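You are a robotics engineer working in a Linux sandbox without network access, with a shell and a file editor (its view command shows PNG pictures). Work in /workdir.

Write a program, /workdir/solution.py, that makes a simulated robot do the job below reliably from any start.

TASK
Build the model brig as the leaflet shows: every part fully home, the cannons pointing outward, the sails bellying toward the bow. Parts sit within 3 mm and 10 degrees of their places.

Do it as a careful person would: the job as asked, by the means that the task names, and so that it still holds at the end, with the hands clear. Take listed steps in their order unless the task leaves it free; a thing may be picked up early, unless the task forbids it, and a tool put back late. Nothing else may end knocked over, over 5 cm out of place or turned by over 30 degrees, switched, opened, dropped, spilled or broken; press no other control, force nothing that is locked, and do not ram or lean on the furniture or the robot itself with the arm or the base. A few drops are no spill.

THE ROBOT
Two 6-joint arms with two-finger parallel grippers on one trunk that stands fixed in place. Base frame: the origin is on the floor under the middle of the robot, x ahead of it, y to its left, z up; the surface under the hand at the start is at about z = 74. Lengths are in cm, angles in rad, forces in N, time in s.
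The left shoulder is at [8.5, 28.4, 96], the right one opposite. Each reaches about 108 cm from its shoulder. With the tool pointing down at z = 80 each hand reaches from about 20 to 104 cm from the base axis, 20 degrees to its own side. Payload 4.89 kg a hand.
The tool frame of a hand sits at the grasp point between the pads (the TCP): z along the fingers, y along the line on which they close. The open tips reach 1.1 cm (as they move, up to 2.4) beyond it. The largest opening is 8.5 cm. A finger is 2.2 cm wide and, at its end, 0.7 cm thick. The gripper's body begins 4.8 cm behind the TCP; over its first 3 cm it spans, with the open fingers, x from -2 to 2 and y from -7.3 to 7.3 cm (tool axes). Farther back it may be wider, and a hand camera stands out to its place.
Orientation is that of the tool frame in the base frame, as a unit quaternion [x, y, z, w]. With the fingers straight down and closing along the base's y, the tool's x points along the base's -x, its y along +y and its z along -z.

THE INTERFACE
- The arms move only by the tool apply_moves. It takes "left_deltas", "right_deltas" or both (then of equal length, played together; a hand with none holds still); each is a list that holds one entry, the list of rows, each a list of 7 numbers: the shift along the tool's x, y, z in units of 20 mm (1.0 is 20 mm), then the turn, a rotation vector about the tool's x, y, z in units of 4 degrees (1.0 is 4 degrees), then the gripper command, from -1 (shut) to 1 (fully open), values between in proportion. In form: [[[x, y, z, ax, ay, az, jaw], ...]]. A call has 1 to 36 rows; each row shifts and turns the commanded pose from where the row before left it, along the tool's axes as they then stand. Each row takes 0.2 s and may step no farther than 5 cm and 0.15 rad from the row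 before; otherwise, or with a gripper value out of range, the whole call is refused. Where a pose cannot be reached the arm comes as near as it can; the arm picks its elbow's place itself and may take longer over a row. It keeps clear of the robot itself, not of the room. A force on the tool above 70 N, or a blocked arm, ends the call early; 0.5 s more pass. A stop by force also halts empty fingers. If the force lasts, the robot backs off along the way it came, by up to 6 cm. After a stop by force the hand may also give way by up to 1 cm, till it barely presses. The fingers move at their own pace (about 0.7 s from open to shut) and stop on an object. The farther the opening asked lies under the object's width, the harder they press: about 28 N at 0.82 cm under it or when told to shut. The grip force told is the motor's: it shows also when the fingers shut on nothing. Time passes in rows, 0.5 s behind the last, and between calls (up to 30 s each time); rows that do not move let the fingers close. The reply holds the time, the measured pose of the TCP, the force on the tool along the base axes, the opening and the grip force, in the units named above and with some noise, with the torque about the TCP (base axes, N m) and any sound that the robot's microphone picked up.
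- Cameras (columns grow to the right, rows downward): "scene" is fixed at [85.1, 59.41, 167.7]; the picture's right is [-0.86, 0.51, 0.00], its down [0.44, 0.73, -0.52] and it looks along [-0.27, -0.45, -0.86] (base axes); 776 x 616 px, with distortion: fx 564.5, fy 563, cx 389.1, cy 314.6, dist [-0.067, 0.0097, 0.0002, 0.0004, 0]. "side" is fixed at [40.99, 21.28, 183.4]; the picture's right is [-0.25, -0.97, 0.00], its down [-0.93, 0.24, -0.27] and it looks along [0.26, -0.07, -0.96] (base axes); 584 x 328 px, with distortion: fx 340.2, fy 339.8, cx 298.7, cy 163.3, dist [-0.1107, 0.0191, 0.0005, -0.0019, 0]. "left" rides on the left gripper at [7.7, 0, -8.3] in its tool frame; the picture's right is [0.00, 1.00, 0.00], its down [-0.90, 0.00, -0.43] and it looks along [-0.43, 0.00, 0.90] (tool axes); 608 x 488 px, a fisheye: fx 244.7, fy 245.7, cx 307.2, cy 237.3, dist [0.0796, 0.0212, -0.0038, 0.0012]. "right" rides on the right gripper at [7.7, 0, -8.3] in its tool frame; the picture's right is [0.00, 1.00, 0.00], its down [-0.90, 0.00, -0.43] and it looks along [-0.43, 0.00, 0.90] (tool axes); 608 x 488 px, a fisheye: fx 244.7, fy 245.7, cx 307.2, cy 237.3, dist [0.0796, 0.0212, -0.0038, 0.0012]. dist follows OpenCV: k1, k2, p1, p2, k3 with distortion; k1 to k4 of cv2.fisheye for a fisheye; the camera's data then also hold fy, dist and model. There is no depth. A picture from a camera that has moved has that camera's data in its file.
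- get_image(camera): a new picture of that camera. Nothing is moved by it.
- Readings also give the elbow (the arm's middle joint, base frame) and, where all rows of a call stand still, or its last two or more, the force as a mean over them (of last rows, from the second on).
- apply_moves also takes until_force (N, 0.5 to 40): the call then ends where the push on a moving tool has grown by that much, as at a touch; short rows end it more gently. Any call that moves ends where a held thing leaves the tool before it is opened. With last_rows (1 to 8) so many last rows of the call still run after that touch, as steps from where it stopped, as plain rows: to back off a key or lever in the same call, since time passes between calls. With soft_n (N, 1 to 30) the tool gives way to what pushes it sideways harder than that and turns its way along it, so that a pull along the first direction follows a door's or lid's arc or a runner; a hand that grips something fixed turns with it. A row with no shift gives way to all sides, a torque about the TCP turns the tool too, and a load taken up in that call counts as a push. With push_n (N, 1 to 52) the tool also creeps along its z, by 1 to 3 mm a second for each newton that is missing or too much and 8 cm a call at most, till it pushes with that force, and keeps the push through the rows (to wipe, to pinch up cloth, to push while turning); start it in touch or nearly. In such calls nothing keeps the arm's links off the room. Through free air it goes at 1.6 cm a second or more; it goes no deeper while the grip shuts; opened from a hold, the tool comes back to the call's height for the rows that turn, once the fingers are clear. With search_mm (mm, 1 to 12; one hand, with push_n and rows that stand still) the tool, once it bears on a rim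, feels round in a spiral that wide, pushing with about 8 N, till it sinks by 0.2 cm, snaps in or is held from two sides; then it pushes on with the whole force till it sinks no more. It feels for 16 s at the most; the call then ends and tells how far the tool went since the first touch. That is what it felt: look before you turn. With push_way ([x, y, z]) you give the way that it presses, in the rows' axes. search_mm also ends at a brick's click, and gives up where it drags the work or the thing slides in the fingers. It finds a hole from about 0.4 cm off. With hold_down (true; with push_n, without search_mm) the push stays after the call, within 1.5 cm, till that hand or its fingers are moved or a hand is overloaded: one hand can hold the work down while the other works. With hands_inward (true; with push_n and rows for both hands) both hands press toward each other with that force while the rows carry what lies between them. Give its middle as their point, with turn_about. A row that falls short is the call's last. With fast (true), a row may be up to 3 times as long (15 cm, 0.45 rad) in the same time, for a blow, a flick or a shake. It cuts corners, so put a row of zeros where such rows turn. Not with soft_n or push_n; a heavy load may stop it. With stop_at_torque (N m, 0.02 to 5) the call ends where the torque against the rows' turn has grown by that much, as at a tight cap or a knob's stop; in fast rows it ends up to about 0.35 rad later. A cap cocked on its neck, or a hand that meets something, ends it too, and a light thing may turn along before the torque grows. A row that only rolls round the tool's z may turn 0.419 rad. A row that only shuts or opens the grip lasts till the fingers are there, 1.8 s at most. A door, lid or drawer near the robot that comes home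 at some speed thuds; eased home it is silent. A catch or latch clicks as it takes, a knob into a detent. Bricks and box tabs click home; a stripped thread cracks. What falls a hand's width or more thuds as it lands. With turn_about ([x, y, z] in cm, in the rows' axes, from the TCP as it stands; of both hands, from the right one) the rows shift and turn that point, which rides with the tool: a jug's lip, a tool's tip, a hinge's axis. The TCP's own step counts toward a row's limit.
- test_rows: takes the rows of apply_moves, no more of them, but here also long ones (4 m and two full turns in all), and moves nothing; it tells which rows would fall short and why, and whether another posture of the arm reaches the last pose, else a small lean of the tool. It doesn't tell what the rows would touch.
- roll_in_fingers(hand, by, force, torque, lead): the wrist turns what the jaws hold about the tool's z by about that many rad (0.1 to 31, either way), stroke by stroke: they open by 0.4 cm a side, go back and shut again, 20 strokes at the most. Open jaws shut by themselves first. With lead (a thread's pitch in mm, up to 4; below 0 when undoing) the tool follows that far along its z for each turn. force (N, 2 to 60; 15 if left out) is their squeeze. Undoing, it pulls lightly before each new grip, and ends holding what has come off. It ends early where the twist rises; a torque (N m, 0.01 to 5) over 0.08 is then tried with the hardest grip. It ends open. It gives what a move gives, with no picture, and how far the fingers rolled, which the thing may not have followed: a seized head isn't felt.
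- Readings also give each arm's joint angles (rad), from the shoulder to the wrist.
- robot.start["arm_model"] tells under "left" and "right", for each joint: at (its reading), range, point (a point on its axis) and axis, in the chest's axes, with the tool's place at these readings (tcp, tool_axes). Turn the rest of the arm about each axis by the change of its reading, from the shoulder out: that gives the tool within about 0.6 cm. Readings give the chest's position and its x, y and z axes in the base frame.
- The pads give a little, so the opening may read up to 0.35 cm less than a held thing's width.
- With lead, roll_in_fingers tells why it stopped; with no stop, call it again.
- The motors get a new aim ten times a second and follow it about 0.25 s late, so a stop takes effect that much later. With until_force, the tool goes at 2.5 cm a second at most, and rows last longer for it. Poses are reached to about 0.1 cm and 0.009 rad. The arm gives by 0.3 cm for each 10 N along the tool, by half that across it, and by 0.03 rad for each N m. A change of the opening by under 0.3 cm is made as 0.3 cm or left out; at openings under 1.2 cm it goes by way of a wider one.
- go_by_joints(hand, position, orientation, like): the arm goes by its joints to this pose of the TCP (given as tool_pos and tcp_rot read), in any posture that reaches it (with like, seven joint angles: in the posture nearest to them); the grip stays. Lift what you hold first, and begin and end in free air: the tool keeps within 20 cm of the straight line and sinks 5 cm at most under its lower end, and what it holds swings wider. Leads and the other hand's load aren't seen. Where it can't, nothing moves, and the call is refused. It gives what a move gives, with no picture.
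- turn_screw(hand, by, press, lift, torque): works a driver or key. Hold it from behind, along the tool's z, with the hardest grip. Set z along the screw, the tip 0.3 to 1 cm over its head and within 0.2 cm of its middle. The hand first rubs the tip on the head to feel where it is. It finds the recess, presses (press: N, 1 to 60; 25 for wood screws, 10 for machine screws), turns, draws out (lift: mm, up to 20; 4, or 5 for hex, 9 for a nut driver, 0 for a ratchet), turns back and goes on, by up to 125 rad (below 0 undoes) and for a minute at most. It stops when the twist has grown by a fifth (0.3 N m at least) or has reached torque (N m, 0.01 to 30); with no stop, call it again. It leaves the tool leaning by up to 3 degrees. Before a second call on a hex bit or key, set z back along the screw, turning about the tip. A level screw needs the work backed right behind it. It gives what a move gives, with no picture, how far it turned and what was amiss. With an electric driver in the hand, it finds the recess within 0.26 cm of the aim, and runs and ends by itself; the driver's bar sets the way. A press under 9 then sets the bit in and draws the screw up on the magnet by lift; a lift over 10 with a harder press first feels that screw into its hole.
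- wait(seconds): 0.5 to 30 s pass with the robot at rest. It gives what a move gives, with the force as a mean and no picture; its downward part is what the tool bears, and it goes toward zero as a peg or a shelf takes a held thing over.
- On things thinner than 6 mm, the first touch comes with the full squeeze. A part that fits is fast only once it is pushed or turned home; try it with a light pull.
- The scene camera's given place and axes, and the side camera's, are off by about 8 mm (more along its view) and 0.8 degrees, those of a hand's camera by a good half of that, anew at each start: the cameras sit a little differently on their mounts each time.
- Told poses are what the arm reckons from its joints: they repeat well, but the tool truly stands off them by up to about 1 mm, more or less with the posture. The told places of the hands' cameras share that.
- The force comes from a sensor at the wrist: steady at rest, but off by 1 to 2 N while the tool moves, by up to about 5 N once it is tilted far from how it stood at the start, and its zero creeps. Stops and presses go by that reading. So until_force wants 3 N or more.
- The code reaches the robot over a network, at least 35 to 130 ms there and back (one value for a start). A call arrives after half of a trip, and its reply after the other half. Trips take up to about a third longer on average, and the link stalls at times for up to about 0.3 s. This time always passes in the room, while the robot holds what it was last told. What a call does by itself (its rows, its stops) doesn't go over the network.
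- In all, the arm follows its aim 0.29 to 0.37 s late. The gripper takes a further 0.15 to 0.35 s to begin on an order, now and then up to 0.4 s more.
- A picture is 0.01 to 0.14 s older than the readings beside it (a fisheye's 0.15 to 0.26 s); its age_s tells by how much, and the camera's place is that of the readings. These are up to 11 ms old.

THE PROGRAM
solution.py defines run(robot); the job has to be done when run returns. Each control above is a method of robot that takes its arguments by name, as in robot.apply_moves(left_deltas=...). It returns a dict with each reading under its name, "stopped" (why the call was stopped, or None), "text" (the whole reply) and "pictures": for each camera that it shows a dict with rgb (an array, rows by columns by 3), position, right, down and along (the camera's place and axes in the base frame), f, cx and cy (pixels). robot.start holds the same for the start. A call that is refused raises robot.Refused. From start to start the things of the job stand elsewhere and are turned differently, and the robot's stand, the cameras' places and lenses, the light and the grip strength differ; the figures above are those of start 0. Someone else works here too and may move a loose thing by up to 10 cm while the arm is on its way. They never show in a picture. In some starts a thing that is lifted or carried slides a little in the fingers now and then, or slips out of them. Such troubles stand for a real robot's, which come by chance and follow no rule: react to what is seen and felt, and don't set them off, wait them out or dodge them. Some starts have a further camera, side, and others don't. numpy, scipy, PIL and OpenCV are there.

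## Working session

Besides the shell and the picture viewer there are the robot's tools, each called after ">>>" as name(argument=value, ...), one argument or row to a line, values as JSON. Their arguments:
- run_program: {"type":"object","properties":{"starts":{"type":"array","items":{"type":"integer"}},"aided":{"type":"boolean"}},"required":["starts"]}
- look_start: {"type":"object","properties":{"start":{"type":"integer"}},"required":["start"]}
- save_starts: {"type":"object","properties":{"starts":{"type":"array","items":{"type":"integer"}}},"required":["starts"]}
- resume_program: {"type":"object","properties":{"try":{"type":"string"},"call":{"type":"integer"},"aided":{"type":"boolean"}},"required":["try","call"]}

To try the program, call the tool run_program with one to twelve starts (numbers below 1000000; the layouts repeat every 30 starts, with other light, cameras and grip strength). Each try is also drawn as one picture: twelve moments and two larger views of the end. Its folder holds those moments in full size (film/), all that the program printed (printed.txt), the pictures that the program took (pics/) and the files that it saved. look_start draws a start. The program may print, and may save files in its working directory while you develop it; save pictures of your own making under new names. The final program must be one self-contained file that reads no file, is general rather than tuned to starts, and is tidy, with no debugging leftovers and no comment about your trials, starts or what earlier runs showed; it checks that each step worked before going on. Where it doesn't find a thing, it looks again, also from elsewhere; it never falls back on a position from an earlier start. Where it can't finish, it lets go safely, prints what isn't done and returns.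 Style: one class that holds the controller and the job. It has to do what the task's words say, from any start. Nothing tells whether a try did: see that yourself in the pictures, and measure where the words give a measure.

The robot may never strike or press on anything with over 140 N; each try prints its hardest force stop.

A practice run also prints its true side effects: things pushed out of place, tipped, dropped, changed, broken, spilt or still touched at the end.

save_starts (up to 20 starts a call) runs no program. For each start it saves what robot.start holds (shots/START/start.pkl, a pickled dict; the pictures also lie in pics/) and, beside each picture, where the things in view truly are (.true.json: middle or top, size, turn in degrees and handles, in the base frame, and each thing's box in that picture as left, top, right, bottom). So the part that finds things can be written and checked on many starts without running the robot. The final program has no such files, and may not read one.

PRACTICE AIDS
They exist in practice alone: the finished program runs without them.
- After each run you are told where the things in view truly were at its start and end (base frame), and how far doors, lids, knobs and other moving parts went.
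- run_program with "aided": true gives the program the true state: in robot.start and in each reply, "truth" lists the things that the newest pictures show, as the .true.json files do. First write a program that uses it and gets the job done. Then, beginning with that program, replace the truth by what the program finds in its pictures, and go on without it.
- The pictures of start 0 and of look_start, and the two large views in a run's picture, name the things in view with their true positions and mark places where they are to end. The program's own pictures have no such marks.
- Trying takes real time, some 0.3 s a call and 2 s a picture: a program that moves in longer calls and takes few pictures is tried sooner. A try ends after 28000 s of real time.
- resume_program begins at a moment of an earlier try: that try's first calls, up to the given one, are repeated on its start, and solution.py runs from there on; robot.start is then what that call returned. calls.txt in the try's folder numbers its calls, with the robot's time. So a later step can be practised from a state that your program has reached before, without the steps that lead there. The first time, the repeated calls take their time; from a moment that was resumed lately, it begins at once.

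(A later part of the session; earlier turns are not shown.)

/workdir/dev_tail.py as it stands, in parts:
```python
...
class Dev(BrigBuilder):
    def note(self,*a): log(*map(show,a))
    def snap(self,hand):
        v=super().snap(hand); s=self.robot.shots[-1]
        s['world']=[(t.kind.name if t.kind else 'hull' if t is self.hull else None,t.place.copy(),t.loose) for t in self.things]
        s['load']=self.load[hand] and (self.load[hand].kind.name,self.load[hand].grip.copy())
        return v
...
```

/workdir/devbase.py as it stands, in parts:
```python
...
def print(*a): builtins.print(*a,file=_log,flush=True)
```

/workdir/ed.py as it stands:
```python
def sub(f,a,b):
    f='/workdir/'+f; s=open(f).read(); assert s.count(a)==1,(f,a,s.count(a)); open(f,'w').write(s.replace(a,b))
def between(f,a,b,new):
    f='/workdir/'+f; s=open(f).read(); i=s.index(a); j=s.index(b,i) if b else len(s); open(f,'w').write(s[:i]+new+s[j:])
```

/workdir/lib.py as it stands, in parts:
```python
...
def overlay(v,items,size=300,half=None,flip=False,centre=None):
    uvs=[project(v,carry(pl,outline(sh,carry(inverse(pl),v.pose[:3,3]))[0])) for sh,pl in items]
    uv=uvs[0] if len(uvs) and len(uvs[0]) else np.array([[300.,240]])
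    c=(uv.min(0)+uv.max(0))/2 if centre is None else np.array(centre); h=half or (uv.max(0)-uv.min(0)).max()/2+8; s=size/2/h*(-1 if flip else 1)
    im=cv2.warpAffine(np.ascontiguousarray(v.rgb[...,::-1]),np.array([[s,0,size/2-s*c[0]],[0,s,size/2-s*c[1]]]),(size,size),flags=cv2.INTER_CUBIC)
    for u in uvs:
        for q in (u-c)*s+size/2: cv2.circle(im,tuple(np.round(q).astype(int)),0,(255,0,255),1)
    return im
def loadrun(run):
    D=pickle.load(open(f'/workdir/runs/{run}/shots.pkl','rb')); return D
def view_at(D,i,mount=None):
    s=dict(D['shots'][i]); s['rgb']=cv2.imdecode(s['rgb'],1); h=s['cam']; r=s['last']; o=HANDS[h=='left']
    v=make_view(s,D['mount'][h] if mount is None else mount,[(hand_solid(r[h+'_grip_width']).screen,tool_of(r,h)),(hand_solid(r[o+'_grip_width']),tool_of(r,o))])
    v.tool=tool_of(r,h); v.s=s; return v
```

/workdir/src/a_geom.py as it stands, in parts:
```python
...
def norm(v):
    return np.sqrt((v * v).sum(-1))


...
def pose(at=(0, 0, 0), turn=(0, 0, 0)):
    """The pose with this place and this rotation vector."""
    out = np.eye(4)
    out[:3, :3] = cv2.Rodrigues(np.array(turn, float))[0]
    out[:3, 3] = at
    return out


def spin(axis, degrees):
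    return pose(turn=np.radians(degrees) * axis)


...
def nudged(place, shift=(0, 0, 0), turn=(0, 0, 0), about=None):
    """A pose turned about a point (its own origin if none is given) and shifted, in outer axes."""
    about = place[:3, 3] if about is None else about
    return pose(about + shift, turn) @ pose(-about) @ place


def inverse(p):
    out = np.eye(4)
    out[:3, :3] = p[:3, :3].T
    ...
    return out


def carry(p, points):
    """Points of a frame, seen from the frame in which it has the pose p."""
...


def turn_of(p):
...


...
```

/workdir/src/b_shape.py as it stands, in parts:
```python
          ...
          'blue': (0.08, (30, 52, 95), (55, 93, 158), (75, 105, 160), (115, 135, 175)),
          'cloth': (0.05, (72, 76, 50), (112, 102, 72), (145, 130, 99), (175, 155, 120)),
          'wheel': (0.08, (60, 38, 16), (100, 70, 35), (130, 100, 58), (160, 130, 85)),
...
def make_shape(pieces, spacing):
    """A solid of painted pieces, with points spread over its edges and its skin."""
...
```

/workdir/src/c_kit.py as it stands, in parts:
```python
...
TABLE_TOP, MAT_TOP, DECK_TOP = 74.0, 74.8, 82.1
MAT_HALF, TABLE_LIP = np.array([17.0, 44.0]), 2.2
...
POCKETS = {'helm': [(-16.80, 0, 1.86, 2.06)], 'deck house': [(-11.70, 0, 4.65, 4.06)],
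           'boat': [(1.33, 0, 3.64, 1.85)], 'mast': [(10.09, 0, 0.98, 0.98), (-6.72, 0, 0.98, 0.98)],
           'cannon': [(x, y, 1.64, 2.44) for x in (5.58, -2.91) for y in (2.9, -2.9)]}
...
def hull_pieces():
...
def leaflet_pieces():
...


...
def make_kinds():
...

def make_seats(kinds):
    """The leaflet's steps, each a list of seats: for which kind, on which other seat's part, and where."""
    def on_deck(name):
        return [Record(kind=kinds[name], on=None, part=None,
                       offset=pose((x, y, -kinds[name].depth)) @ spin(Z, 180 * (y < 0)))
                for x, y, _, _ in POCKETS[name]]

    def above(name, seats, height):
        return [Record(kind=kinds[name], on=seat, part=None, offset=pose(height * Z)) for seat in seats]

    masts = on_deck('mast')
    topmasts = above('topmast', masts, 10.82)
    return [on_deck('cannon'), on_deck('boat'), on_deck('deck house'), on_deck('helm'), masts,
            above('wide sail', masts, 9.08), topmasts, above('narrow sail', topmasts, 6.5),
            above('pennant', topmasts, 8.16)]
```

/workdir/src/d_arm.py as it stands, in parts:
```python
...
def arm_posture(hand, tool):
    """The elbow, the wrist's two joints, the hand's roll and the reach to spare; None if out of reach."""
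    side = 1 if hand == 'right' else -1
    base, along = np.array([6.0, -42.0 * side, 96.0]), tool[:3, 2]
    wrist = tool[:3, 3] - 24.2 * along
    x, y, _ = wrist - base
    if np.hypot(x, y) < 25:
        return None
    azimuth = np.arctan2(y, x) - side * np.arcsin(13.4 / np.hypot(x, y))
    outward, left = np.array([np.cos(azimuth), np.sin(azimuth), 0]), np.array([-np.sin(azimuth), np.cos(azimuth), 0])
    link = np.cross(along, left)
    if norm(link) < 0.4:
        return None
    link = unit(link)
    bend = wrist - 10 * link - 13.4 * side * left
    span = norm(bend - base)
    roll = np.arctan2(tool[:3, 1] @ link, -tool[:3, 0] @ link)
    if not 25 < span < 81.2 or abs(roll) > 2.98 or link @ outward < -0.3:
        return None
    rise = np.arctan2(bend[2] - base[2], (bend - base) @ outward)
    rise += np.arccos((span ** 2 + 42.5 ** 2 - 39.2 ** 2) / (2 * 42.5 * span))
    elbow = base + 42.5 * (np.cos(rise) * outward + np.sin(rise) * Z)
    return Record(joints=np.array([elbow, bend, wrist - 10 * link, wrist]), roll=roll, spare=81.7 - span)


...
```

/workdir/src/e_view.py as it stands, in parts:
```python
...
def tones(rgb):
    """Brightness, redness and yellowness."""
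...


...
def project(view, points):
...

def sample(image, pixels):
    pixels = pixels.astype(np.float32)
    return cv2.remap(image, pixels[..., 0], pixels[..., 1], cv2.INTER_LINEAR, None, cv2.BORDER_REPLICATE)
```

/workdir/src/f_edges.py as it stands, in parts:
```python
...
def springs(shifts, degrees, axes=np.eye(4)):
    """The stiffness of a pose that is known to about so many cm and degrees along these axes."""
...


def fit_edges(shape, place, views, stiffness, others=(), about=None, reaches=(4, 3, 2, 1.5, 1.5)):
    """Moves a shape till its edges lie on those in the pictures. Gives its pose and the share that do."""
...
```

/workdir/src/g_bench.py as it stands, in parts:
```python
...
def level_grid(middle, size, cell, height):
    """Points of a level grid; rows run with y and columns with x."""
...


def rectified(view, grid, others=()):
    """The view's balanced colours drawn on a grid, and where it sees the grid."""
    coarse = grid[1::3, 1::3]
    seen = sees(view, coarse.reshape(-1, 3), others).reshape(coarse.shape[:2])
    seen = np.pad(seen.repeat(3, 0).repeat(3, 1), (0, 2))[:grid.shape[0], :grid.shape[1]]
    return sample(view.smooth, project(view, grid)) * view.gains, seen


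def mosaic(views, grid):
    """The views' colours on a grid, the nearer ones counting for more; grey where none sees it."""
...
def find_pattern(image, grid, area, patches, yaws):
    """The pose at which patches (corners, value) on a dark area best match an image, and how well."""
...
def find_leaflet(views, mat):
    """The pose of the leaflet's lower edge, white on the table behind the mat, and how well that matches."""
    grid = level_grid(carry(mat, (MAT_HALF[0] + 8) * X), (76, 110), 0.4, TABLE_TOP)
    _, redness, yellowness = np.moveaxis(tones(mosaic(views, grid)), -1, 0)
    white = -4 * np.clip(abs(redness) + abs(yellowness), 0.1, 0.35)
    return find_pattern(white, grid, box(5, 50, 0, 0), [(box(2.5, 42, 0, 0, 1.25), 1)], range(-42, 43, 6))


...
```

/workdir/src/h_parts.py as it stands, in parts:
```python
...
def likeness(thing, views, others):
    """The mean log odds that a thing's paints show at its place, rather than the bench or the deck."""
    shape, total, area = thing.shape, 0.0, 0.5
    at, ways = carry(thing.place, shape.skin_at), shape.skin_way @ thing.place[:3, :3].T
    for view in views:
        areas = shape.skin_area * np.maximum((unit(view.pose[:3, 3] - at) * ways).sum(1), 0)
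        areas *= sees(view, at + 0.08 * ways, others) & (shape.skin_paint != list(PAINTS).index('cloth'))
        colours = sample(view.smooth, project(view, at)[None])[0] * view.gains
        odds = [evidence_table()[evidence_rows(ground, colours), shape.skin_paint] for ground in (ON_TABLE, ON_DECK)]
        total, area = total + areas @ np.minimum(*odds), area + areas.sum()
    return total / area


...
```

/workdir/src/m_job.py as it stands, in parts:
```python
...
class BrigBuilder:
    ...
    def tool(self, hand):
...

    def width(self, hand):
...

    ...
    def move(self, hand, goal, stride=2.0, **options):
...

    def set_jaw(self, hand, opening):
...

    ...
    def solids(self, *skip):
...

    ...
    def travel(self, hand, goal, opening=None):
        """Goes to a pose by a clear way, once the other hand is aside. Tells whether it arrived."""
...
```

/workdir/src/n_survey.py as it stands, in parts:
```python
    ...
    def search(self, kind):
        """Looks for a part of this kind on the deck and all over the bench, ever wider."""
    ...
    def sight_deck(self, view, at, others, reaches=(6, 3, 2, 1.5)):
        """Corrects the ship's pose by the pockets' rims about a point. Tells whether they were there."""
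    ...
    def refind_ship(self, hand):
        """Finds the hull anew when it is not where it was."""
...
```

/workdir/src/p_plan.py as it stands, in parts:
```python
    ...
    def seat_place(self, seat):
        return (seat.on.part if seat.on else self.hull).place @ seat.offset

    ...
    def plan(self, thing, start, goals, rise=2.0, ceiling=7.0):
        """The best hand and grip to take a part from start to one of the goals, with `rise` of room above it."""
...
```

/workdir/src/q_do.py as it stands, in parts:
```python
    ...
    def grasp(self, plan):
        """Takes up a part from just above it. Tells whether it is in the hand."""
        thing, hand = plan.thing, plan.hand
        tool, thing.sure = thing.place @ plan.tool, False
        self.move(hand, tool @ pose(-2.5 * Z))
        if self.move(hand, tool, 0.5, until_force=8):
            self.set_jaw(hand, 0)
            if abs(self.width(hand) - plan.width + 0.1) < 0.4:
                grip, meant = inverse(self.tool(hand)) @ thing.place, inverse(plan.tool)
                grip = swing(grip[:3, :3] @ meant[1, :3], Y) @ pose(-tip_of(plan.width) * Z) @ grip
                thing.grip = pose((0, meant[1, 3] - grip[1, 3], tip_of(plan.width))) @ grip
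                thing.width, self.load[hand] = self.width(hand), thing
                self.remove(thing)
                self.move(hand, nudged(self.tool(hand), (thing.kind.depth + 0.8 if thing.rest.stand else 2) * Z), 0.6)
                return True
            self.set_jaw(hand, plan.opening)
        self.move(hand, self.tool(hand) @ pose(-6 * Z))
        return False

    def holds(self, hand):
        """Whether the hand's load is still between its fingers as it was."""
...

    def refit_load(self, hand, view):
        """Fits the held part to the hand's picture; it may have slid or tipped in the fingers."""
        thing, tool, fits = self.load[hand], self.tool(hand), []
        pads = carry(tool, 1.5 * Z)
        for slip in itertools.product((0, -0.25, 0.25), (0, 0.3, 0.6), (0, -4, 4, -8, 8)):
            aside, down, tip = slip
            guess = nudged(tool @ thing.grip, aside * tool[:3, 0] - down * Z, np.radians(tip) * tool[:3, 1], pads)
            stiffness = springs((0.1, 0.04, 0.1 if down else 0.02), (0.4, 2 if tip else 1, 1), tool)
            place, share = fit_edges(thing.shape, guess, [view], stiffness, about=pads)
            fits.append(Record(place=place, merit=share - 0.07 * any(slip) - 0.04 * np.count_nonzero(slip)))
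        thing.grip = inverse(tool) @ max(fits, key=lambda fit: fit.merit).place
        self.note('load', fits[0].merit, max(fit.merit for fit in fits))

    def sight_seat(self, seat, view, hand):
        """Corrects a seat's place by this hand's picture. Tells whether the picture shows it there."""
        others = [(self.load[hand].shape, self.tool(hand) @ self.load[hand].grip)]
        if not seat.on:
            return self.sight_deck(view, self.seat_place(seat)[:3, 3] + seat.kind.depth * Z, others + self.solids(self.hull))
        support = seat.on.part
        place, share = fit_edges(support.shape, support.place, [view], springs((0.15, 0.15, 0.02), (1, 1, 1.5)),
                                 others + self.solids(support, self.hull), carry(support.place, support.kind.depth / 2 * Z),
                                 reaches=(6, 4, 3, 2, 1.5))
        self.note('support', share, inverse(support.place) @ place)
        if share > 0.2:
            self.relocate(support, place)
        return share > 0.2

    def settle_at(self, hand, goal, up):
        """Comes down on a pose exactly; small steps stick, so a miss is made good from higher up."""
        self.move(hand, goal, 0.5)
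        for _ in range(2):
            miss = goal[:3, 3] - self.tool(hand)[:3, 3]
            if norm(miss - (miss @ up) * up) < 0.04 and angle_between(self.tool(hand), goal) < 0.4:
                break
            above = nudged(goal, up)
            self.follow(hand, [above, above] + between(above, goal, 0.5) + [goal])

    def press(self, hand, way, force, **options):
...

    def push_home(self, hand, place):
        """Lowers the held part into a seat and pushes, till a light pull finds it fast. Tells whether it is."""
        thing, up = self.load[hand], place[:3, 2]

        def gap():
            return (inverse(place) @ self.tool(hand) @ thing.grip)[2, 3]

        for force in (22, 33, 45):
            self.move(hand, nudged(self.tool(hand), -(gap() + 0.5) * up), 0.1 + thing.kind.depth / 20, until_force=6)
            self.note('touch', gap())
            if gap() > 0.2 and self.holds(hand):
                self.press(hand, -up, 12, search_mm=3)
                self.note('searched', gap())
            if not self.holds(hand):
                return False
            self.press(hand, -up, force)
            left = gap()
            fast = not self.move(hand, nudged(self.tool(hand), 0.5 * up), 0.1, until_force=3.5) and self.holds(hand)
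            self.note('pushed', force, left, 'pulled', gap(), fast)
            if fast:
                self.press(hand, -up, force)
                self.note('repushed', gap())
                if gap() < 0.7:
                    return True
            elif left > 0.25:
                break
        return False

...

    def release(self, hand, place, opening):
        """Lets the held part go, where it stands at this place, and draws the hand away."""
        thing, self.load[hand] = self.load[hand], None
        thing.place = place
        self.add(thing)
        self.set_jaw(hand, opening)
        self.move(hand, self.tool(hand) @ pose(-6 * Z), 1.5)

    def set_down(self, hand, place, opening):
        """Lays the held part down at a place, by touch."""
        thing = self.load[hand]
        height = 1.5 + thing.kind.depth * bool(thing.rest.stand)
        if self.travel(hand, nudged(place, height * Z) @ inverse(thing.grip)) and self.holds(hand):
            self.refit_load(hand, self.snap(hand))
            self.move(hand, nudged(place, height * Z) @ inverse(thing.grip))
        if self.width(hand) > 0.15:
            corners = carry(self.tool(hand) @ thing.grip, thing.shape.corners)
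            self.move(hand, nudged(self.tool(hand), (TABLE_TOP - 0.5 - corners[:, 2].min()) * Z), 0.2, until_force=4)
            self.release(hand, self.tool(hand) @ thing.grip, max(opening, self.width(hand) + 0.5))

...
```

```bash
cd /workdir && grep -h -B5 -A6 "left the tool" runs/013_start34/log.txt runs/014_start37/log.txt | cut -c1-330; cat > t19.py <<'EOF'
from devlib import *
D=loadrun('014_start33'); ims=[]
for i in range(len(D['shots'])):
    s=D['shots'][i]
    if i>88: print(i,s['cam'],np.round(s['position']),end=' | ')
print(D['mat'][:3,3])
EOF
python3 t19.py
```

```text
approach 0.569 [ 0.03 -0.08  0.  ] [ 0.  -0.   1.2]
  [154] t=268 l 3  [ 57.09 -11.49  81.15] F [-0.4, 0.1, 0.1] w 3.43 
  [155] t=270 l 6 {'until_force': 8} [ 57.11 -11.49  78.7 ] F [-0.2, 0.2, 0.2] w 3.43 
  [156] t=271 l 1  [ 57.12 -11.49  78.7 ] F [-0.2, 0.2, 0.2] w 1.8 
  [157] t=273 l 5  [ 57.11 -11.48  80.65] F [-0.5, 0.3, -0.5] w 1.8 
  [158] t=276 l 21  [63.84  6.89 91.69] F [-0.1, 0.3, -0.4] w 0.0 stopped in row 11 (left hand): the held thing left the tool; the commanded pose is now the measured one
SOUND heard thud
  [159] t=277 l 1  [63.82  6.9  91.71] F [-0.5, -0.3, -0.5] w 4.0 
RESCAN
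  [160] t=280 l 10  [65.11  5.17 93.07] F [-0.2, 0.5, -0.5] w 4.0 
  [161] picture 42 left
  [162] t=283 l 9  [66.06  6.85 93.01] F [-0.5, 0.0, -0.3] w 4.0 
--
  [145] t=246 l 3  [61.49  2.67 80.82] F [0.4, -1.3, 0.6] w 6.72 
  [146] t=248 l 6 {'until_force': 8} [61.58  2.6  78.37] F [0.2, -1.6, 0.7] w 6.72 
  [147] t=250 l 1  [61.58  2.6  78.4 ] F [0.2, -1.1, 3.0] w 5.92 
  [148] t=252 l 5  [61.57  2.62 80.35] F [0.3, -1.4, 0.0] w 5.92 
SET_DOWN
  [149] t=254 l 17  [55.7   7.22 82.86] F [0.5, -1.2, -0.2] w 1.96 stopped in row 11 (left hand): the held thing left the tool; the commanded pose is now the measured one
  [150] t=259 l 30 {'until_force': 4} [55.65  7.24 79.58] F [0.2, -0.5, 0.4] w 0.0 stopped in row 19 (left hand): the force on the tool changed by as much as was asked; the commanded pose now lies on the row's line, as far along as t
  [151] t=260 l 1  [55.66  7.23 79.58] F [-0.1, -0.8, 0.2] w 6.8 
  [152] t=262 l 6  [55.66  7.23 85.56] F [0.7, -0.7, -0.3] w 6.8 
EXAMINE
  [153] t=264 l 7  [56.75  5.73 88.61] F [1.5, -2.1, 1.5] w 6.8 
  [154] picture 43 left
89 left [ 75.   8. 115.] | 90 left [ 71.   1. 114.] | 91 left [ 75.  -6. 115.] | 92 left [ 67.  10. 105.] | 93 left [ 67.  29. 105.] | 94 left [ 67.  48. 105.] | 95 left [ 85.  48. 105.] | 96 left [ 85.  29. 105.] | 97 right [ 73.  10. 102.] | 98 right [ 80.  -9. 100.] | 99 right [ 85. -28. 105.] | 100 right [ 67. -28. 105.] | 101 right [ 67.  -9. 105.] | 102 right [92. -3. 90.] | 103 left [90. 30. 92.] | 104 left [89. 29. 92.] | 105 left [92. 15. 94.] | 106 left [92. 27. 99.] | 107 left [89. 24. 99.] | 108 left [ 89.  16. 102.] | 109 left [89. 30. 91.] | 110 left [88. 29. 91.] | 111 left [90. 13. 97.] | 112 left [91. 27. 99.] | 113 left [ 86.  21. 102.] | 114 left [ 88.  16. 102.] | [75.007  9.564 74.8  ]
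```

```bash
cd /workdir && cat > t19.py <<'EOF'
from devlib import *
K=make_kinds(); LF=make_shape(leaflet_pieces(),1.2)
D=loadrun('014_start33'); ims=[]
for i in (101,98): v=view_at(D,i); ims.append(overlay(v,[],size=400,half=60,centre=project(v,np.array([73.4,-12.1,76]))))
lf=[b for a,b,c in view_at(D,96).s['world'] if a is None and b[2,3]<74.1 and b[0,3]>85]; print(lf[0][:3,3],np.degrees(turn_of(lf[0])))
for i in (96,106): v=view_at(D,i); ims.append(overlay(v,[(LF,lf[0]),(K['narrow sail'].shape,pose((95.52,20.5,75.2),np.radians((-12.5,103.3,12))))],size=400,half=130,centre=project(v,np.array([95,20,76]))))
D=loadrun('014_start46'); im2=[]; n=len(D['shots'])
for i in (n-1,n-2,n-3): v=view_at(D,i); im2.append(overlay(v,[(K['narrow sail'].shape,pose((63.04,-12.89,76.36),np.radians((-127.5,53.4,75.6))))],size=400))
v=view_at(D,n-5); im2.append(overlay(v,[(K['narrow sail'].shape,pose((66.94,37.07,76.44),np.radians((93.9,93.9,-48.6))))],size=400,half=120))
cv2.imwrite('v/a.png',np.vstack([np.hstack(ims),np.hstack(im2)]))
EOF
python3 t19.py
```

```text
[92.407 -6.636 74.   ] [0. 0. 0.]
```

View /workdir/v/a.png

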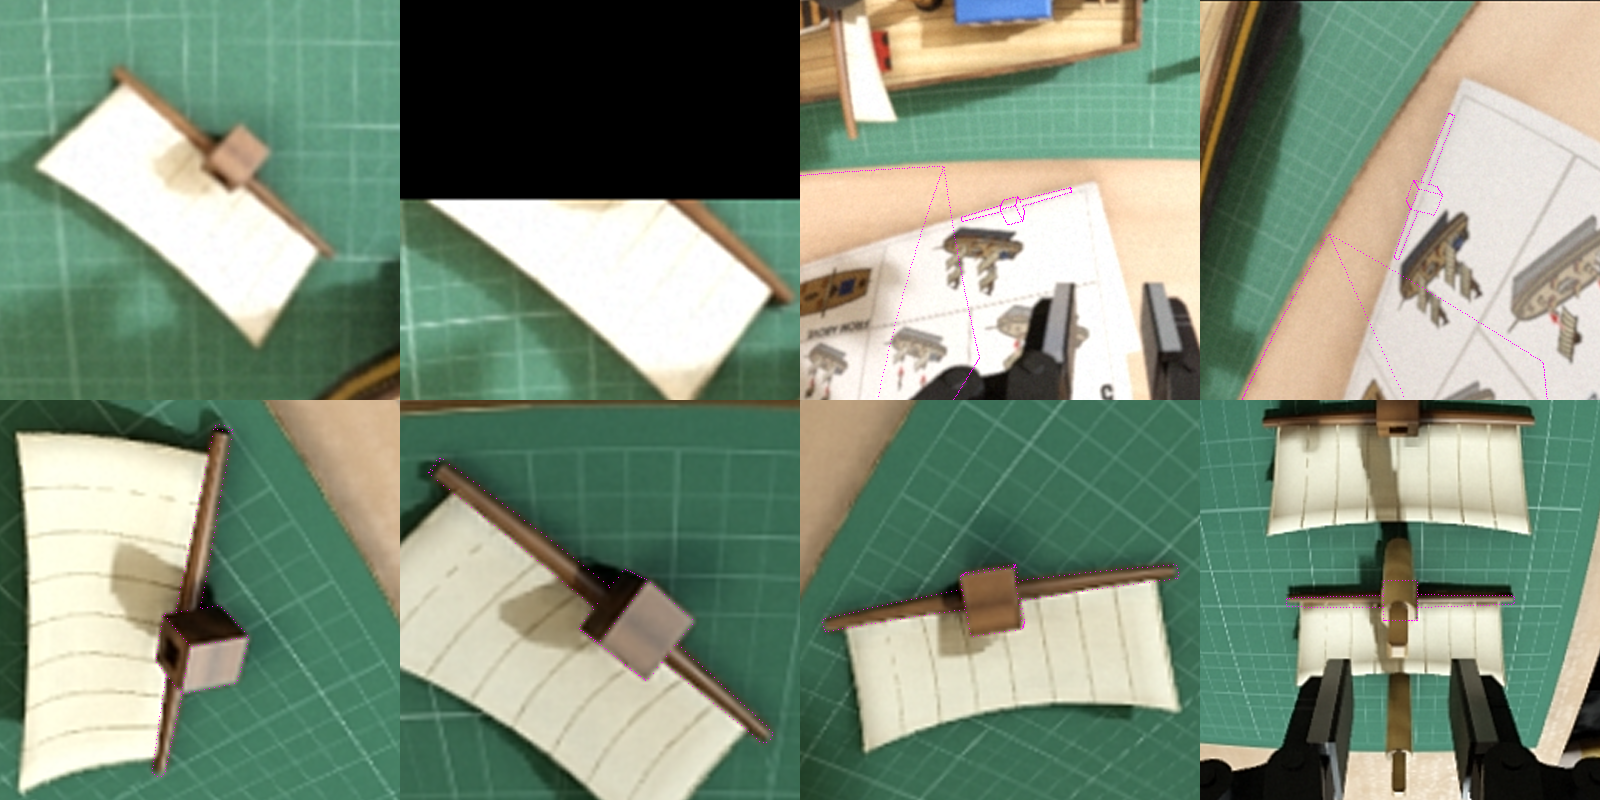

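```bash
cd /workdir && cat > t20.py <<'EOF'
from devlib import *
ims=[]
for run in sorted(glob.glob('runs/01[2-9]_*/shots.pkl')):
    run=run.split('/')[1]; D=loadrun(run)
    if D.get('mat') is None or len(D['shots'])<20: continue
    k=22 if run>'014' else 20
    views=[view_at(D,i) for i in range(k-20,k)]; mat=D['mat']
    p,m=find_leaflet(views,mat)
    grid=level_grid(carry(mat,(MAT_HALF[0]+10)*X),(44,110),0.4,TABLE_TOP)
    im=np.ascontiguousarray(np.uint8(np.clip(mosaic(views,grid),0,255))[...,::-1])
    e=(carry(p,np.array([[0,21,0],[0,-21,0]]))[:,:2]-grid[0,0,:2])/0.4
    cv2.line(im,tuple(map(int,e[0])),tuple(map(int,e[1])),(255,0,255),1); cv2.putText(im,f'{run[-2:]} {m:.2f}',(2,12),0,0.45,(0,255,255))
    ims.append(im[:274,:109]); print(run,round(m,2),carry(inverse(mat),p[:3,3])[:2].round(0),np.degrees(turn_of(p)[2]).round(),end=' | ')
while len(ims)%11: ims.append(0*ims[0])
cv2.imwrite('v/a.png',cv2.resize(np.vstack([np.hstack(ims[i:i+11]) for i in range(0,len(ims),11)]),None,fx=1.3,fy=1.3))
EOF
python3 t20.py
```

```text
013_start34 0.93 [26.  6.] -3.0 | 013_start35 0.94 [26. -3.] 16.0 | 013_start45 0.92 [22.  4.] -5.0 | 014_start33 0.89 [ 17. -16.] 0.0 | 014_start37 0.95 [24. -6.] 10.0 | 014_start44 0.97 [21. -3.] 0.0 | 014_start46 0.97 [25. -9.] 8.0 | 014_start47 0.97 [25.  1.] 2.0 | 014_start50 0.94 [25.  9.] -15.0 | 
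```

View /workdir/v/a.png

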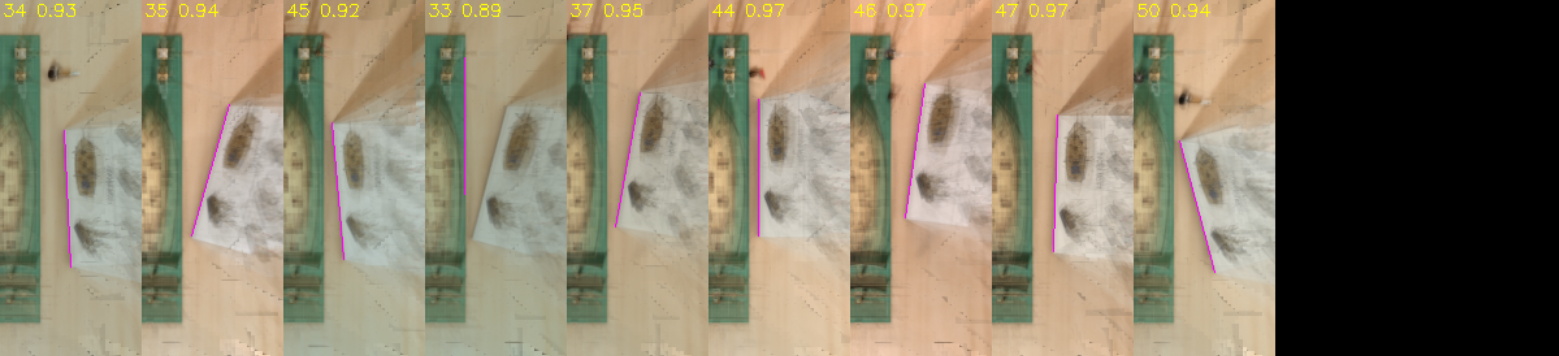

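```bash
cd /workdir && cat t9.py; python3 - <<'EOF'
from devlib import *
K=make_kinds()
for run,idx,p in (('014_start33',[101],pose((73.4,-12.1,75.3))),('014_start46',[-1,-2,-3],pose((63.04,-12.89,76.36),np.radians((-127.5,53.4,75.6)))@pose((1.9,2.5,-1.6)))):
    D=loadrun(run)
    for i in idx:
        v=view_at(D,i); print(run,(sample(v.smooth,project(v,p[None,None,:3,3]))[0,0]*v.gains).round(),v.gains)
EOF
```

```text
from devlib import *
import lib, os
def tilt(p): return round(float(np.degrees(np.arccos(np.clip(-p[2,2],-1,1)))))
for r in sys.argv[1:]:
    b=BrigBuilder(Record(start={})); 
    if r.isdigit():
        tr=all_truth(int(r)); m=[x for x in tr if x['name']=='thick mast']; x0=m[0]['centre'][0]-6; y0=max(x['centre'][1] for x in m)+33.6
        b.hull.place=pose((x0,y0,DECK_TOP))@spin(Z,-90); b.add(b.hull); b.mat=pose((x0-5,y0-2,MAT_TOP)); b.add(fixture(make_shape(leaflet_pieces(),1.2),pose((x0+15,y0,74))))
        for x in tr:
            n,p=truth_place(x); k=b.kinds[n]
            if x['tilt']>10: continue
            rest=[q for q in rests_of(k) if q.place[2,2]>0.99][-1]
            b.add(Record(kind=k,shape=k.shape,place=p,loose=True,rest=rest))
            if k.stand: b.add(fixture(k.stand.shape,p@k.stand.place))
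    else:
        D=loadrun(r); b.hull.place=D['hull']; b.add(b.hull); V=[view_at(D,i) for i in range(20)]
        b.mat=find_mat(V,b.hull.place); b.add(fixture(make_shape(leaflet_pieces(),1.2),find_leaflet(V,b.mat)[0]))
        b.discover(V,bench_ground(b.mat,b.mat[:3,3],MAT_HALF+13))
    out=[]; T=time.process_time()
    for seats in b.steps:
        for _ in range(12):
            free=[s for s in seats if s.part is None]
            if not free: break
            if not b.loose(seats[0].kind): 
                free[0].part=Record(place=b.seat_place(free[0])); continue
            t=time.process_time(); p=b.next_move(free); t=time.process_time()-t
            if not p: out.append(f'NOPLAN {seats[0].kind.name} {[x.place[:3,3].round(1) for x in b.loose(seats[0].kind)]} {t:.0f}s'); [setattr(s,'part',Record(place=b.seat_place(s))) for s in free]; break
            x=p.thing
            if not p.seat or p.cost>1.8 or t>3: out.append(f"{x.kind.name}{'' if p.seat else ' RELAY'} {p.hand[0]} c{p.cost:.1f} w{p.width} up{x.place[2,2]:.1f}->{p.goal[2,2]:.1f} t{tilt(x.place@p.tool)}/{tilt(p.goal@p.tool)} {t:.0f}s")
            b.relocate(x,p.goal)
            if p.seat: p.seat.part=x; x.loose=False
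    print(r,f'cpu {time.process_time()-T:.0f}:',' | '.join(out),flush=True)
014_start33 [166. 171. 147.] [0.66  0.706 0.676]
014_start46 [251. 229. 207.] [1.014 0.943 0.968]
014_start46 [246. 218. 194.] [1.186 1.075 1.095]
014_start46 [253. 227. 206.] [1.129 1.027 1.057]
```

```bash
cd /workdir && cat > t18.py <<'EOF'
from devlib import *
import re
K=make_kinds(); H=make_shape(hull_pieces(),0.5); ims=[]
Hs={'mast':-2.1,'wide sail':6.98,'topmast':8.72,'narrow sail':15.22}
for run in sys.argv[1:]:
  D=loadrun(run); L=open(f'runs/{run}/log.txt').read().splitlines(); pics=[]; out=[]; cnt=0
  for j,l in enumerate(L):
    m=re.search(r'picture (\d+)',l)
    if m: pics.append(int(m[1]))
    if l.startswith('support') and cnt<8:
        cnt+=1
        v=view_at(D,pics[-1]); w=v.s['world']; n,g=v.s['load']; sup='topmast' if n in('narrow sail','pennant') else 'mast'
        if 'sail' in n: continue
        p=min((b for a,b,c in w if a==sup and not c),key=lambda b:norm(b[:2,3]-carry(v.tool@g,np.zeros(3))[:2])); hull=[b for a,b,c in w if a=='hull'][0]
        x=10.09 if carry(inverse(hull),p[:3,3])[0]>0 else -6.72
        names=['mast','wide sail'] if n=='topmast' else ['topmast','narrow sail']
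        rig=make_shape([(carry(pose((x,0,Hs[a])),c),paint) for a in names for c,paint in K[a].shape.pieces],0.3)
        others=[(K[n].shape,v.tool@g)]
        R=[fit_edges(rig,nudged(hull,d),[v],springs((0.2,0.2,0.02),(0.02,0.02,0.02)),others,reaches=(5,3,2,1.5)) for d in (0*X,.2*X,-.2*X,.2*Y,-.2*Y)]
        B=max(R,key=lambda r:r[1])
        out.append(f"{n[:3]}{v.s['cam'][0]} {R[0][1]:.2f} {(R[0][0]-hull)[:2,3].round(2)}"+(f" > {B[1]:.2f} {(B[0]-hull)[:2,3].round(2)}" if norm(B[0][:3,3]-R[0][0][:3,3])>0.03 else ''))
        if B[1]<0.45: ims.append(overlay(v,[(rig,B[0])],size=400,half=50,centre=project(v,carry(hull,np.array([x,0,Hs[names[1]]+1])))))
  print(run,' | '.join(out))
cv2.imwrite('v/a.png',np.hstack(ims[:4]))
EOF
python3 t18.py 013_start34 013_start35 013_start45 014_start37 014_start44 014_start47 014_start50
```

```text
013_start34 topr 0.58 [ 0.03 -0.03] > 0.59 [-0.02 -0.03] | topr 0.64 [-0.01 -0.  ] | penr 0.61 [ 0.12 -0.11] | penl 0.59 [0.05 0.06]
013_start35 topr 0.47 [ 0.1  -0.01] | topr 0.40 [ 0.02 -0.02] > 0.43 [-0.07 -0.01] | penr 0.41 [ 0.1 -0.2] | penr 0.57 [0.05 0.03]
013_start45 topr 0.55 [ 0.12 -0.04] | topr 0.59 [ 0.04 -0.04] | penr 0.58 [0.11 0.03] | penr 0.60 [-0.    0.02]
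014_start37 topr 0.64 [0. 0.] | topl 0.37 [0.06 0.1 ] > 0.41 [-0.2  0.1] | penr 0.68 [ 0.04 -0.13] | penr 0.65 [ 0.04 -0.01]
014_start44 topl 0.57 [0.02 0.06] | topr 0.54 [ 0.1  -0.06] | penr 0.59 [ 0.15 -0.16] | penl 0.57 [0.   0.08]
014_start47 topl 0.59 [ 0.04 -0.04] | topr 0.69 [ 0.08 -0.14] | penr 0.69 [ 0.09 -0.25] | penl 0.65 [ 0.02 -0.05]
014_start50 topr 0.48 [ 0.01 -0.18] | topl 0.63 [-0.07 -0.11] | penl 0.60 [ 0.08 -0.09] | penr 0.38 [-0.01 -0.01] > 0.57 [-0.   -0.31]
```

View /workdir/v/a.png

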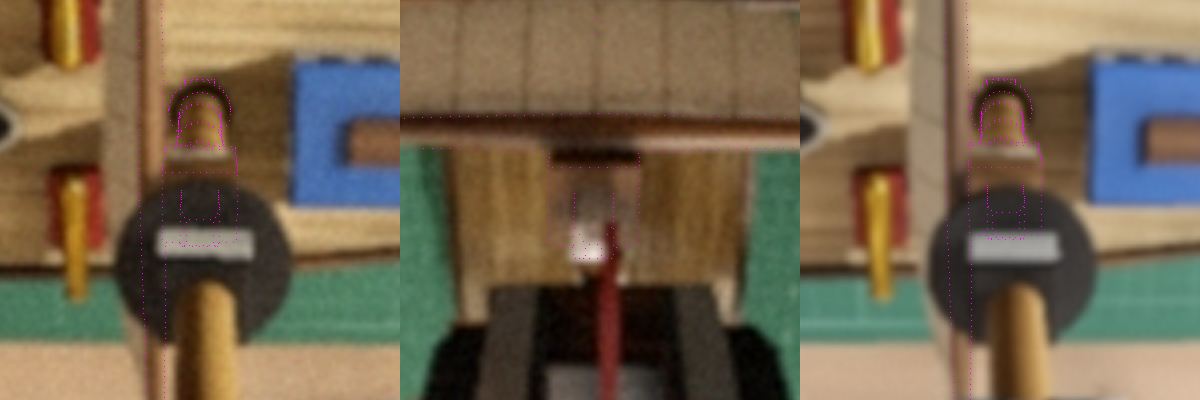

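```bash
cd /workdir && python3 - <<'EOF'
from ed import *
sub('src/b_shape.py',"(145, 130, 99), (175, 155, 120)),","(145, 130, 99), (175, 155, 120), (195, 187, 160), (245, 225, 200)),")
sub('src/e_view.py','''def sample(image, pixels):
    pixels = pixels.astype(np.float32)
    return cv2.remap(image, pixels[..., 0], pixels[..., 1], cv2.INTER_LINEAR, None, cv2.BORDER_REPLICATE)
''','''def sample(image, pixels):
    pixels = pixels.astype(np.float32)
    return cv2.remap(image, pixels[..., 0], pixels[..., 1], cv2.INTER_LINEAR, None, cv2.BORDER_REPLICATE)


def colours_at(view, grid):
    """The balanced colours that show at a grid's points; what is overexposed stays white."""
    return np.minimum(sample(view.smooth, project(view, grid)) * view.gains, 255 * view.gains.min())
''')
sub('src/g_bench.py',"return sample(view.smooth, project(view, grid)) * view.gains, seen","return colours_at(view, grid), seen")
sub('src/h_parts.py',"colours = sample(view.smooth, project(view, at)[None])[0] * view.gains","colours = colours_at(view, at[None])[0]")
between('src/g_bench.py',"    _, redness, yellowness = np.moveaxis(tones(mosaic","    return find_pattern(white","""    white = -4 * np.clip(tones(mosaic(views, grid))[..., 1:].sum(-1), 0.05, 0.4)
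""")
sub('src/d_arm.py','''    rise = np.arctan2(bend[2]''','''    if any(x < 22 and z < 89.5 for x, _, z in (bend, wrist - 10 * link, wrist)):
        return None
    rise = np.arctan2(bend[2]''')
sub('src/d_arm.py','''the hand's roll and the reach to spare; None if out of reach."""''','''the hand's roll and the reach to spare.

    None if the pose is out of reach or brings the wrist too near the trunk.
    """''')
between('src/c_kit.py',"def make_seats(",None,'''def make_seats(kinds):
    """The leaflet's steps, each a list of seats: for which kind, where on the hull, and on top of which seats."""
    def on_deck(name):
        return [Record(kind=kinds[name], under=[], part=None,
                       offset=pose((x, y, -kinds[name].depth)) @ spin(Z, 180 * (y < 0)))
                for x, y, _, _ in POCKETS[name]]

    def above(name, height, *steps):
        return [Record(kind=kinds[name], under=under, part=None, offset=nudged(under[0].offset, height * Z))
                for under in zip(*steps)]

    masts = on_deck('mast')
    wide_sails = above('wide sail', 9.08, masts)
    topmasts = above('topmast', 10.82, masts, wide_sails)
    narrow_sails = above('narrow sail', 6.5, topmasts)
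    return [on_deck('cannon'), on_deck('boat'), on_deck('deck house'), on_deck('helm'), masts, wide_sails, topmasts,
            narrow_sails, above('pennant', 8.16, topmasts, narrow_sails)]


''')
sub('src/p_plan.py',"return (seat.on.part if seat.on else self.hull).place @ seat.offset","return self.hull.place @ seat.offset")
f='src/q_do.py'
sub(f,"        if self.move(hand, tool, 0.5, until_force=8):","        if self.move(hand, tool, 0.5, until_force=8) and norm(self.tool(hand)[:3, 3] - tool[:3, 3]) < 0.4:")
between(f,"    def sight_seat(","    def settle_at(",'''    def sight_seat(self, seat, view, hand):
        """Where this hand's picture shows a seat, by the deck or by the mast under it; None if it does not."""
        load, hull = self.load[hand], self.hull.place
        others = self.solids(self.hull, *[other.part for other in seat.under]) + [(load.shape, self.tool(hand) @ load.grip)]
        if not seat.under:
            return self.seat_place(seat) if self.sight_deck(view, self.seat_place(seat)[:3, 3], others) else None
        rig = make_shape([(carry(other.offset, corners), paint)
                          for other in seat.under for corners, paint in other.kind.shape.pieces], 0.3)
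        fits = []
        for shift in 0.2 * np.array([0 * X, X, -X, Y, -Y]):
            place, share = fit_edges(rig, nudged(hull, shift), [view], springs((0.2, 0.2, 0.02), [0.02] * 3), others,
                                     reaches=(5, 3, 2, 1.5))
            fits.append(Record(place=place, merit=share - 0.3 * norm(shift)))
        best = max(fits, key=lambda fit: fit.merit)
        self.note('support', best.merit, (best.place - hull)[:2, 3])
        return best.place @ seat.offset if best.merit > 0.3 else None

''')
between(f,"    def push_home(","    def release(",'''    def is_fast(self, hand, up):
        """Tries the held part with a light pull."""
        self.move(hand, nudged(self.tool(hand), 0.1 * up))
        return not self.move(hand, nudged(self.tool(hand), 0.6 * up), 0.1, until_force=3.5) and self.holds(hand)

    def push_home(self, hand, place, search):
        """Lowers the held part into a seat and pushes, ever harder, till it is fast. Tells whether it is."""
        thing, up = self.load[hand], place[:3, 2]

        def gap():
            return (inverse(place) @ self.tool(hand) @ thing.grip)[2, 3]

        for force in (22, 33, 45):
            self.move(hand, nudged(self.tool(hand), -(gap() + 0.5) * up), 0.1 + thing.kind.depth / 20, until_force=6)
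            self.note('touch', gap())
            if gap() > 0.2 and self.holds(hand):
                self.press(hand, -up, 12, search_mm=search)
                self.note('searched', gap())
            if gap() > 0.22 + thing.kind.depth / 4 or not self.holds(hand):
                return False
            self.press(hand, -up, force)
            left = gap()
            fast = self.is_fast(hand, up)
            self.note('pushed', force, left, 'pulled', gap(), fast)
            if fast or force == 45:
                self.press(hand, -up, force)
                self.note('repushed', gap())
                return True
        return False

    def insert(self, plan):
        """Sets the held part into its seat; each new try looks from higher up and feels wider. Tells whether it is home."""
        thing, hand, depth = plan.thing, plan.hand, plan.seat.kind.depth

        def tool_at(place, height):
            return place @ pose(height * Z) @ plan.variant @ inverse(thing.grip)

        for attempt, search in enumerate((3, 5, 5, 7)):
            if not self.travel(hand, tool_at(self.seat_place(plan.seat), depth + 1.6 + attempt)) or not self.holds(hand):
                break
            view = self.snap(hand)
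            self.refit_load(hand, view)
            place = self.sight_seat(plan.seat, view, hand)
            if place is None and attempt == 0:
                self.refind_ship(hand)
                continue
            place = self.seat_place(plan.seat) if place is None else place
            self.settle_at(hand, tool_at(place, depth + 0.4), place[:3, 2])
            if self.push_home(hand, place, search):
                return True
            self.move(hand, nudged(self.tool(hand), (tool_at(place, depth + 1.6) - self.tool(hand))[2, 3] * Z), 0.5)
            if not self.holds(hand):
                break
        return False

''')
sub(f,'''    def refit_load(''','''    def is_empty(self, hand):
        """Whether the fingers shut on nothing."""
        self.set_jaw(hand, 0)
        return self.width(hand) < 0.15

    def refit_load(''')
sub(f,'''        if self.width(hand) > 0.15:
            corners''','''        if not self.is_empty(hand):
            corners''')
sub(f,'''        if self.width(hand) > 0.15:
            self.set_down''','''        if not self.is_empty(hand):
            self.set_down''')
EOF
./mk.sh; python3 t20.py
```

```text
013_start34 0.95 [26.  6.] -3.0 | 013_start35 0.93 [26. -3.] 16.0 | 013_start45 0.93 [22.  4.] -5.0 | 014_start33 0.91 [25. -3.] 15.0 | 014_start37 0.93 [24. -6.] 10.0 | 014_start44 0.96 [21. -3.] 0.0 | 014_start46 0.97 [25. -9.] 8.0 | 014_start47 0.97 [25.  1.] 2.0 | 014_start50 0.89 [25.  9.] -15.0 | 
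```

>>> run_program(
  starts=[46,33],
)

```text
start 46: the program ran to its end; ended at 1017 s after 555 calls; force stops 0; side effects: none; picture: runs/017_start46/film.png
truly, at the start (base frame, cm): ship cannon middle [60.4, 14.6, 76.1], turned 152.0 degrees; ship cannon middle [62.2, 25.2, 76.1], turned -65.0 degrees; ship cannon middle [65.7, 15.0, 76.1], turned -88.0 degrees; ship cannon middle [68.9, 9.4, 76.1], turned -33.0 degrees; deck house middle [61.4, -1.5, 76.7], turned -105.0 degrees; ship boat middle [69.4, 2.0, 76.0], turned -90.0 degrees; ship helm middle [68.9, -16.8, 76.8], turned 150.0 degrees; thick mast middle [86.0, -27.0, 80.9], turned -90.0 degrees; wide sail middle [83.0, 41.2, 78.9], turned -90.0 degrees; topmast middle [91.7, -33.8, 79.5], turned -94.0 degrees; narrow sail middle [67.0, 41.2, 79.1], turned -90.0 degrees; pennant middle [73.8, -26.5, 76.8], turned 4.0 degrees; thick mast middle [86.0, -34.0, 80.9], turned -90.0 degrees; wide sail middle [83.0, 33.7, 78.9], turned -90.0 degrees; topmast middle [64.8, -34.9, 79.5], turned 135.0 degrees; narrow sail middle [67.0, 33.7, 79.1], turned -90.0 degrees
truly, at the end (base frame, cm): ship cannon middle [83.8, 9.5, 82.9], turned 90.0 degrees; ship cannon middle [76.4, 9.5, 82.9], turned -90.0 degrees; ship cannon middle [76.4, 1.0, 82.9], turned -90.0 degrees; ship cannon middle [83.8, 1.0, 82.9], turned 90.0 degrees; deck house middle [80.1, 18.3, 83.5], turned -90.0 degrees; ship boat middle [80.0, 5.3, 82.8], turned 90.0 degrees; ship helm middle [80.1, 23.4, 83.6], turned -90.0 degrees; thick mast middle [80.1, 13.3, 86.1], turned -90.0 degrees; wide sail middle [80.1, -4.3, 88.0], turned -90.0 degrees; topmast middle [80.1, 13.2, 95.5], turned -90.0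 degrees; narrow sail middle [80.1, -4.4, 96.4], turned -90.0 degrees; pennant middle [80.2, -5.0, 101.0], turned -90.0 degrees; thick mast middle [80.1, -3.5, 86.1], turned -90.0 degrees; wide sail middle [80.1, 12.4, 88.0], turned -90.0 degrees; topmast middle [80.1, -3.6, 95.6], turned 180.0 degrees; narrow sail middle [80.2, 12.3, 96.4], turned -90.0 degrees
The brig is built.

start 33: the program ran to its end; ended at 1021 s after 568 calls; force stops 1, the hardest at 70 N; side effects: none; picture: runs/017_start33/film.png
truly, at the start (base frame, cm): ship cannon middle [57.1, 25.8, 75.3], turned 89.0 degrees; ship cannon middle [61.2, 11.1, 76.1], turned -80.0 degrees; ship cannon middle [65.7, 20.0, 76.1], turned -88.0 degrees; ship cannon middle [71.8, 13.1, 76.1], turned -2.0 degrees; deck house middle [59.3, 3.2, 76.7], turned -114.0 degrees; ship boat middle [71.4, 5.9, 76.0], turned -72.0 degrees; ship helm middle [69.7, -6.7, 76.8], turned -98.0 degrees; thick mast middle [86.0, -22.0, 80.9], turned -90.0 degrees; wide sail middle [83.0, 46.2, 78.9], turned -90.0 degrees; topmast middle [61.3, -22.6, 79.5], turned 127.0 degrees; narrow sail middle [67.0, 46.2, 79.1], turned -90.0 degrees; pennant middle [67.4, -32.5, 76.8], turned -89.0 degrees; thick mast middle [86.0, -29.0, 80.9], turned -90.0 degrees; wide sail middle [83.0, 38.7, 78.9], turned -90.0 degrees; topmast middle [74.3, -32.9, 79.5], turned -80.0 degrees; narrow sail middle [67.0, 38.7, 79.1], turned -90.0 degrees
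truly, at the end (base frame, cm): ship cannon middle [83.9, 14.4, 82.9], turned 90.0 degrees; ship cannon middle [76.5, 6.0, 82.9], turned -90.0 degrees; ship cannon middle [76.5, 14.4, 82.9], turned -90.0 degrees; ship cannon middle [83.8, 6.0, 82.9], turned 91.0 degrees; deck house middle [80.1, 23.2, 83.5], turned -90.0 degrees; ship boat middle [80.2, 10.2, 82.8], turned 90.0 degrees; ship helm middle [80.1, 28.3, 83.6], turned -90.0 degrees; thick mast middle [80.1, 18.2, 86.1], turned -90.0 degrees; wide sail middle [80.1, 0.6, 88.0], turned -90.0 degrees; topmast middle [80.2, 18.2, 95.6], turned 180.0 degrees; narrow sail middle [80.2, 0.5, 96.4], turned -90.0 degrees; pennant middle [80.2, -0.1, 101.0], turned -90.0 degrees; thick mast middle [80.1, 1.5, 86.1], turned -90.0 degrees; wide sail middle [80.2, 17.4, 88.0], turned -90.0 degrees; topmast middle [80.2, 1.4, 95.6], turned -90.0 degrees; narrow sail middle [80.2, 17.3, 96.4], turned -90.0 degrees
The brig is built.
```

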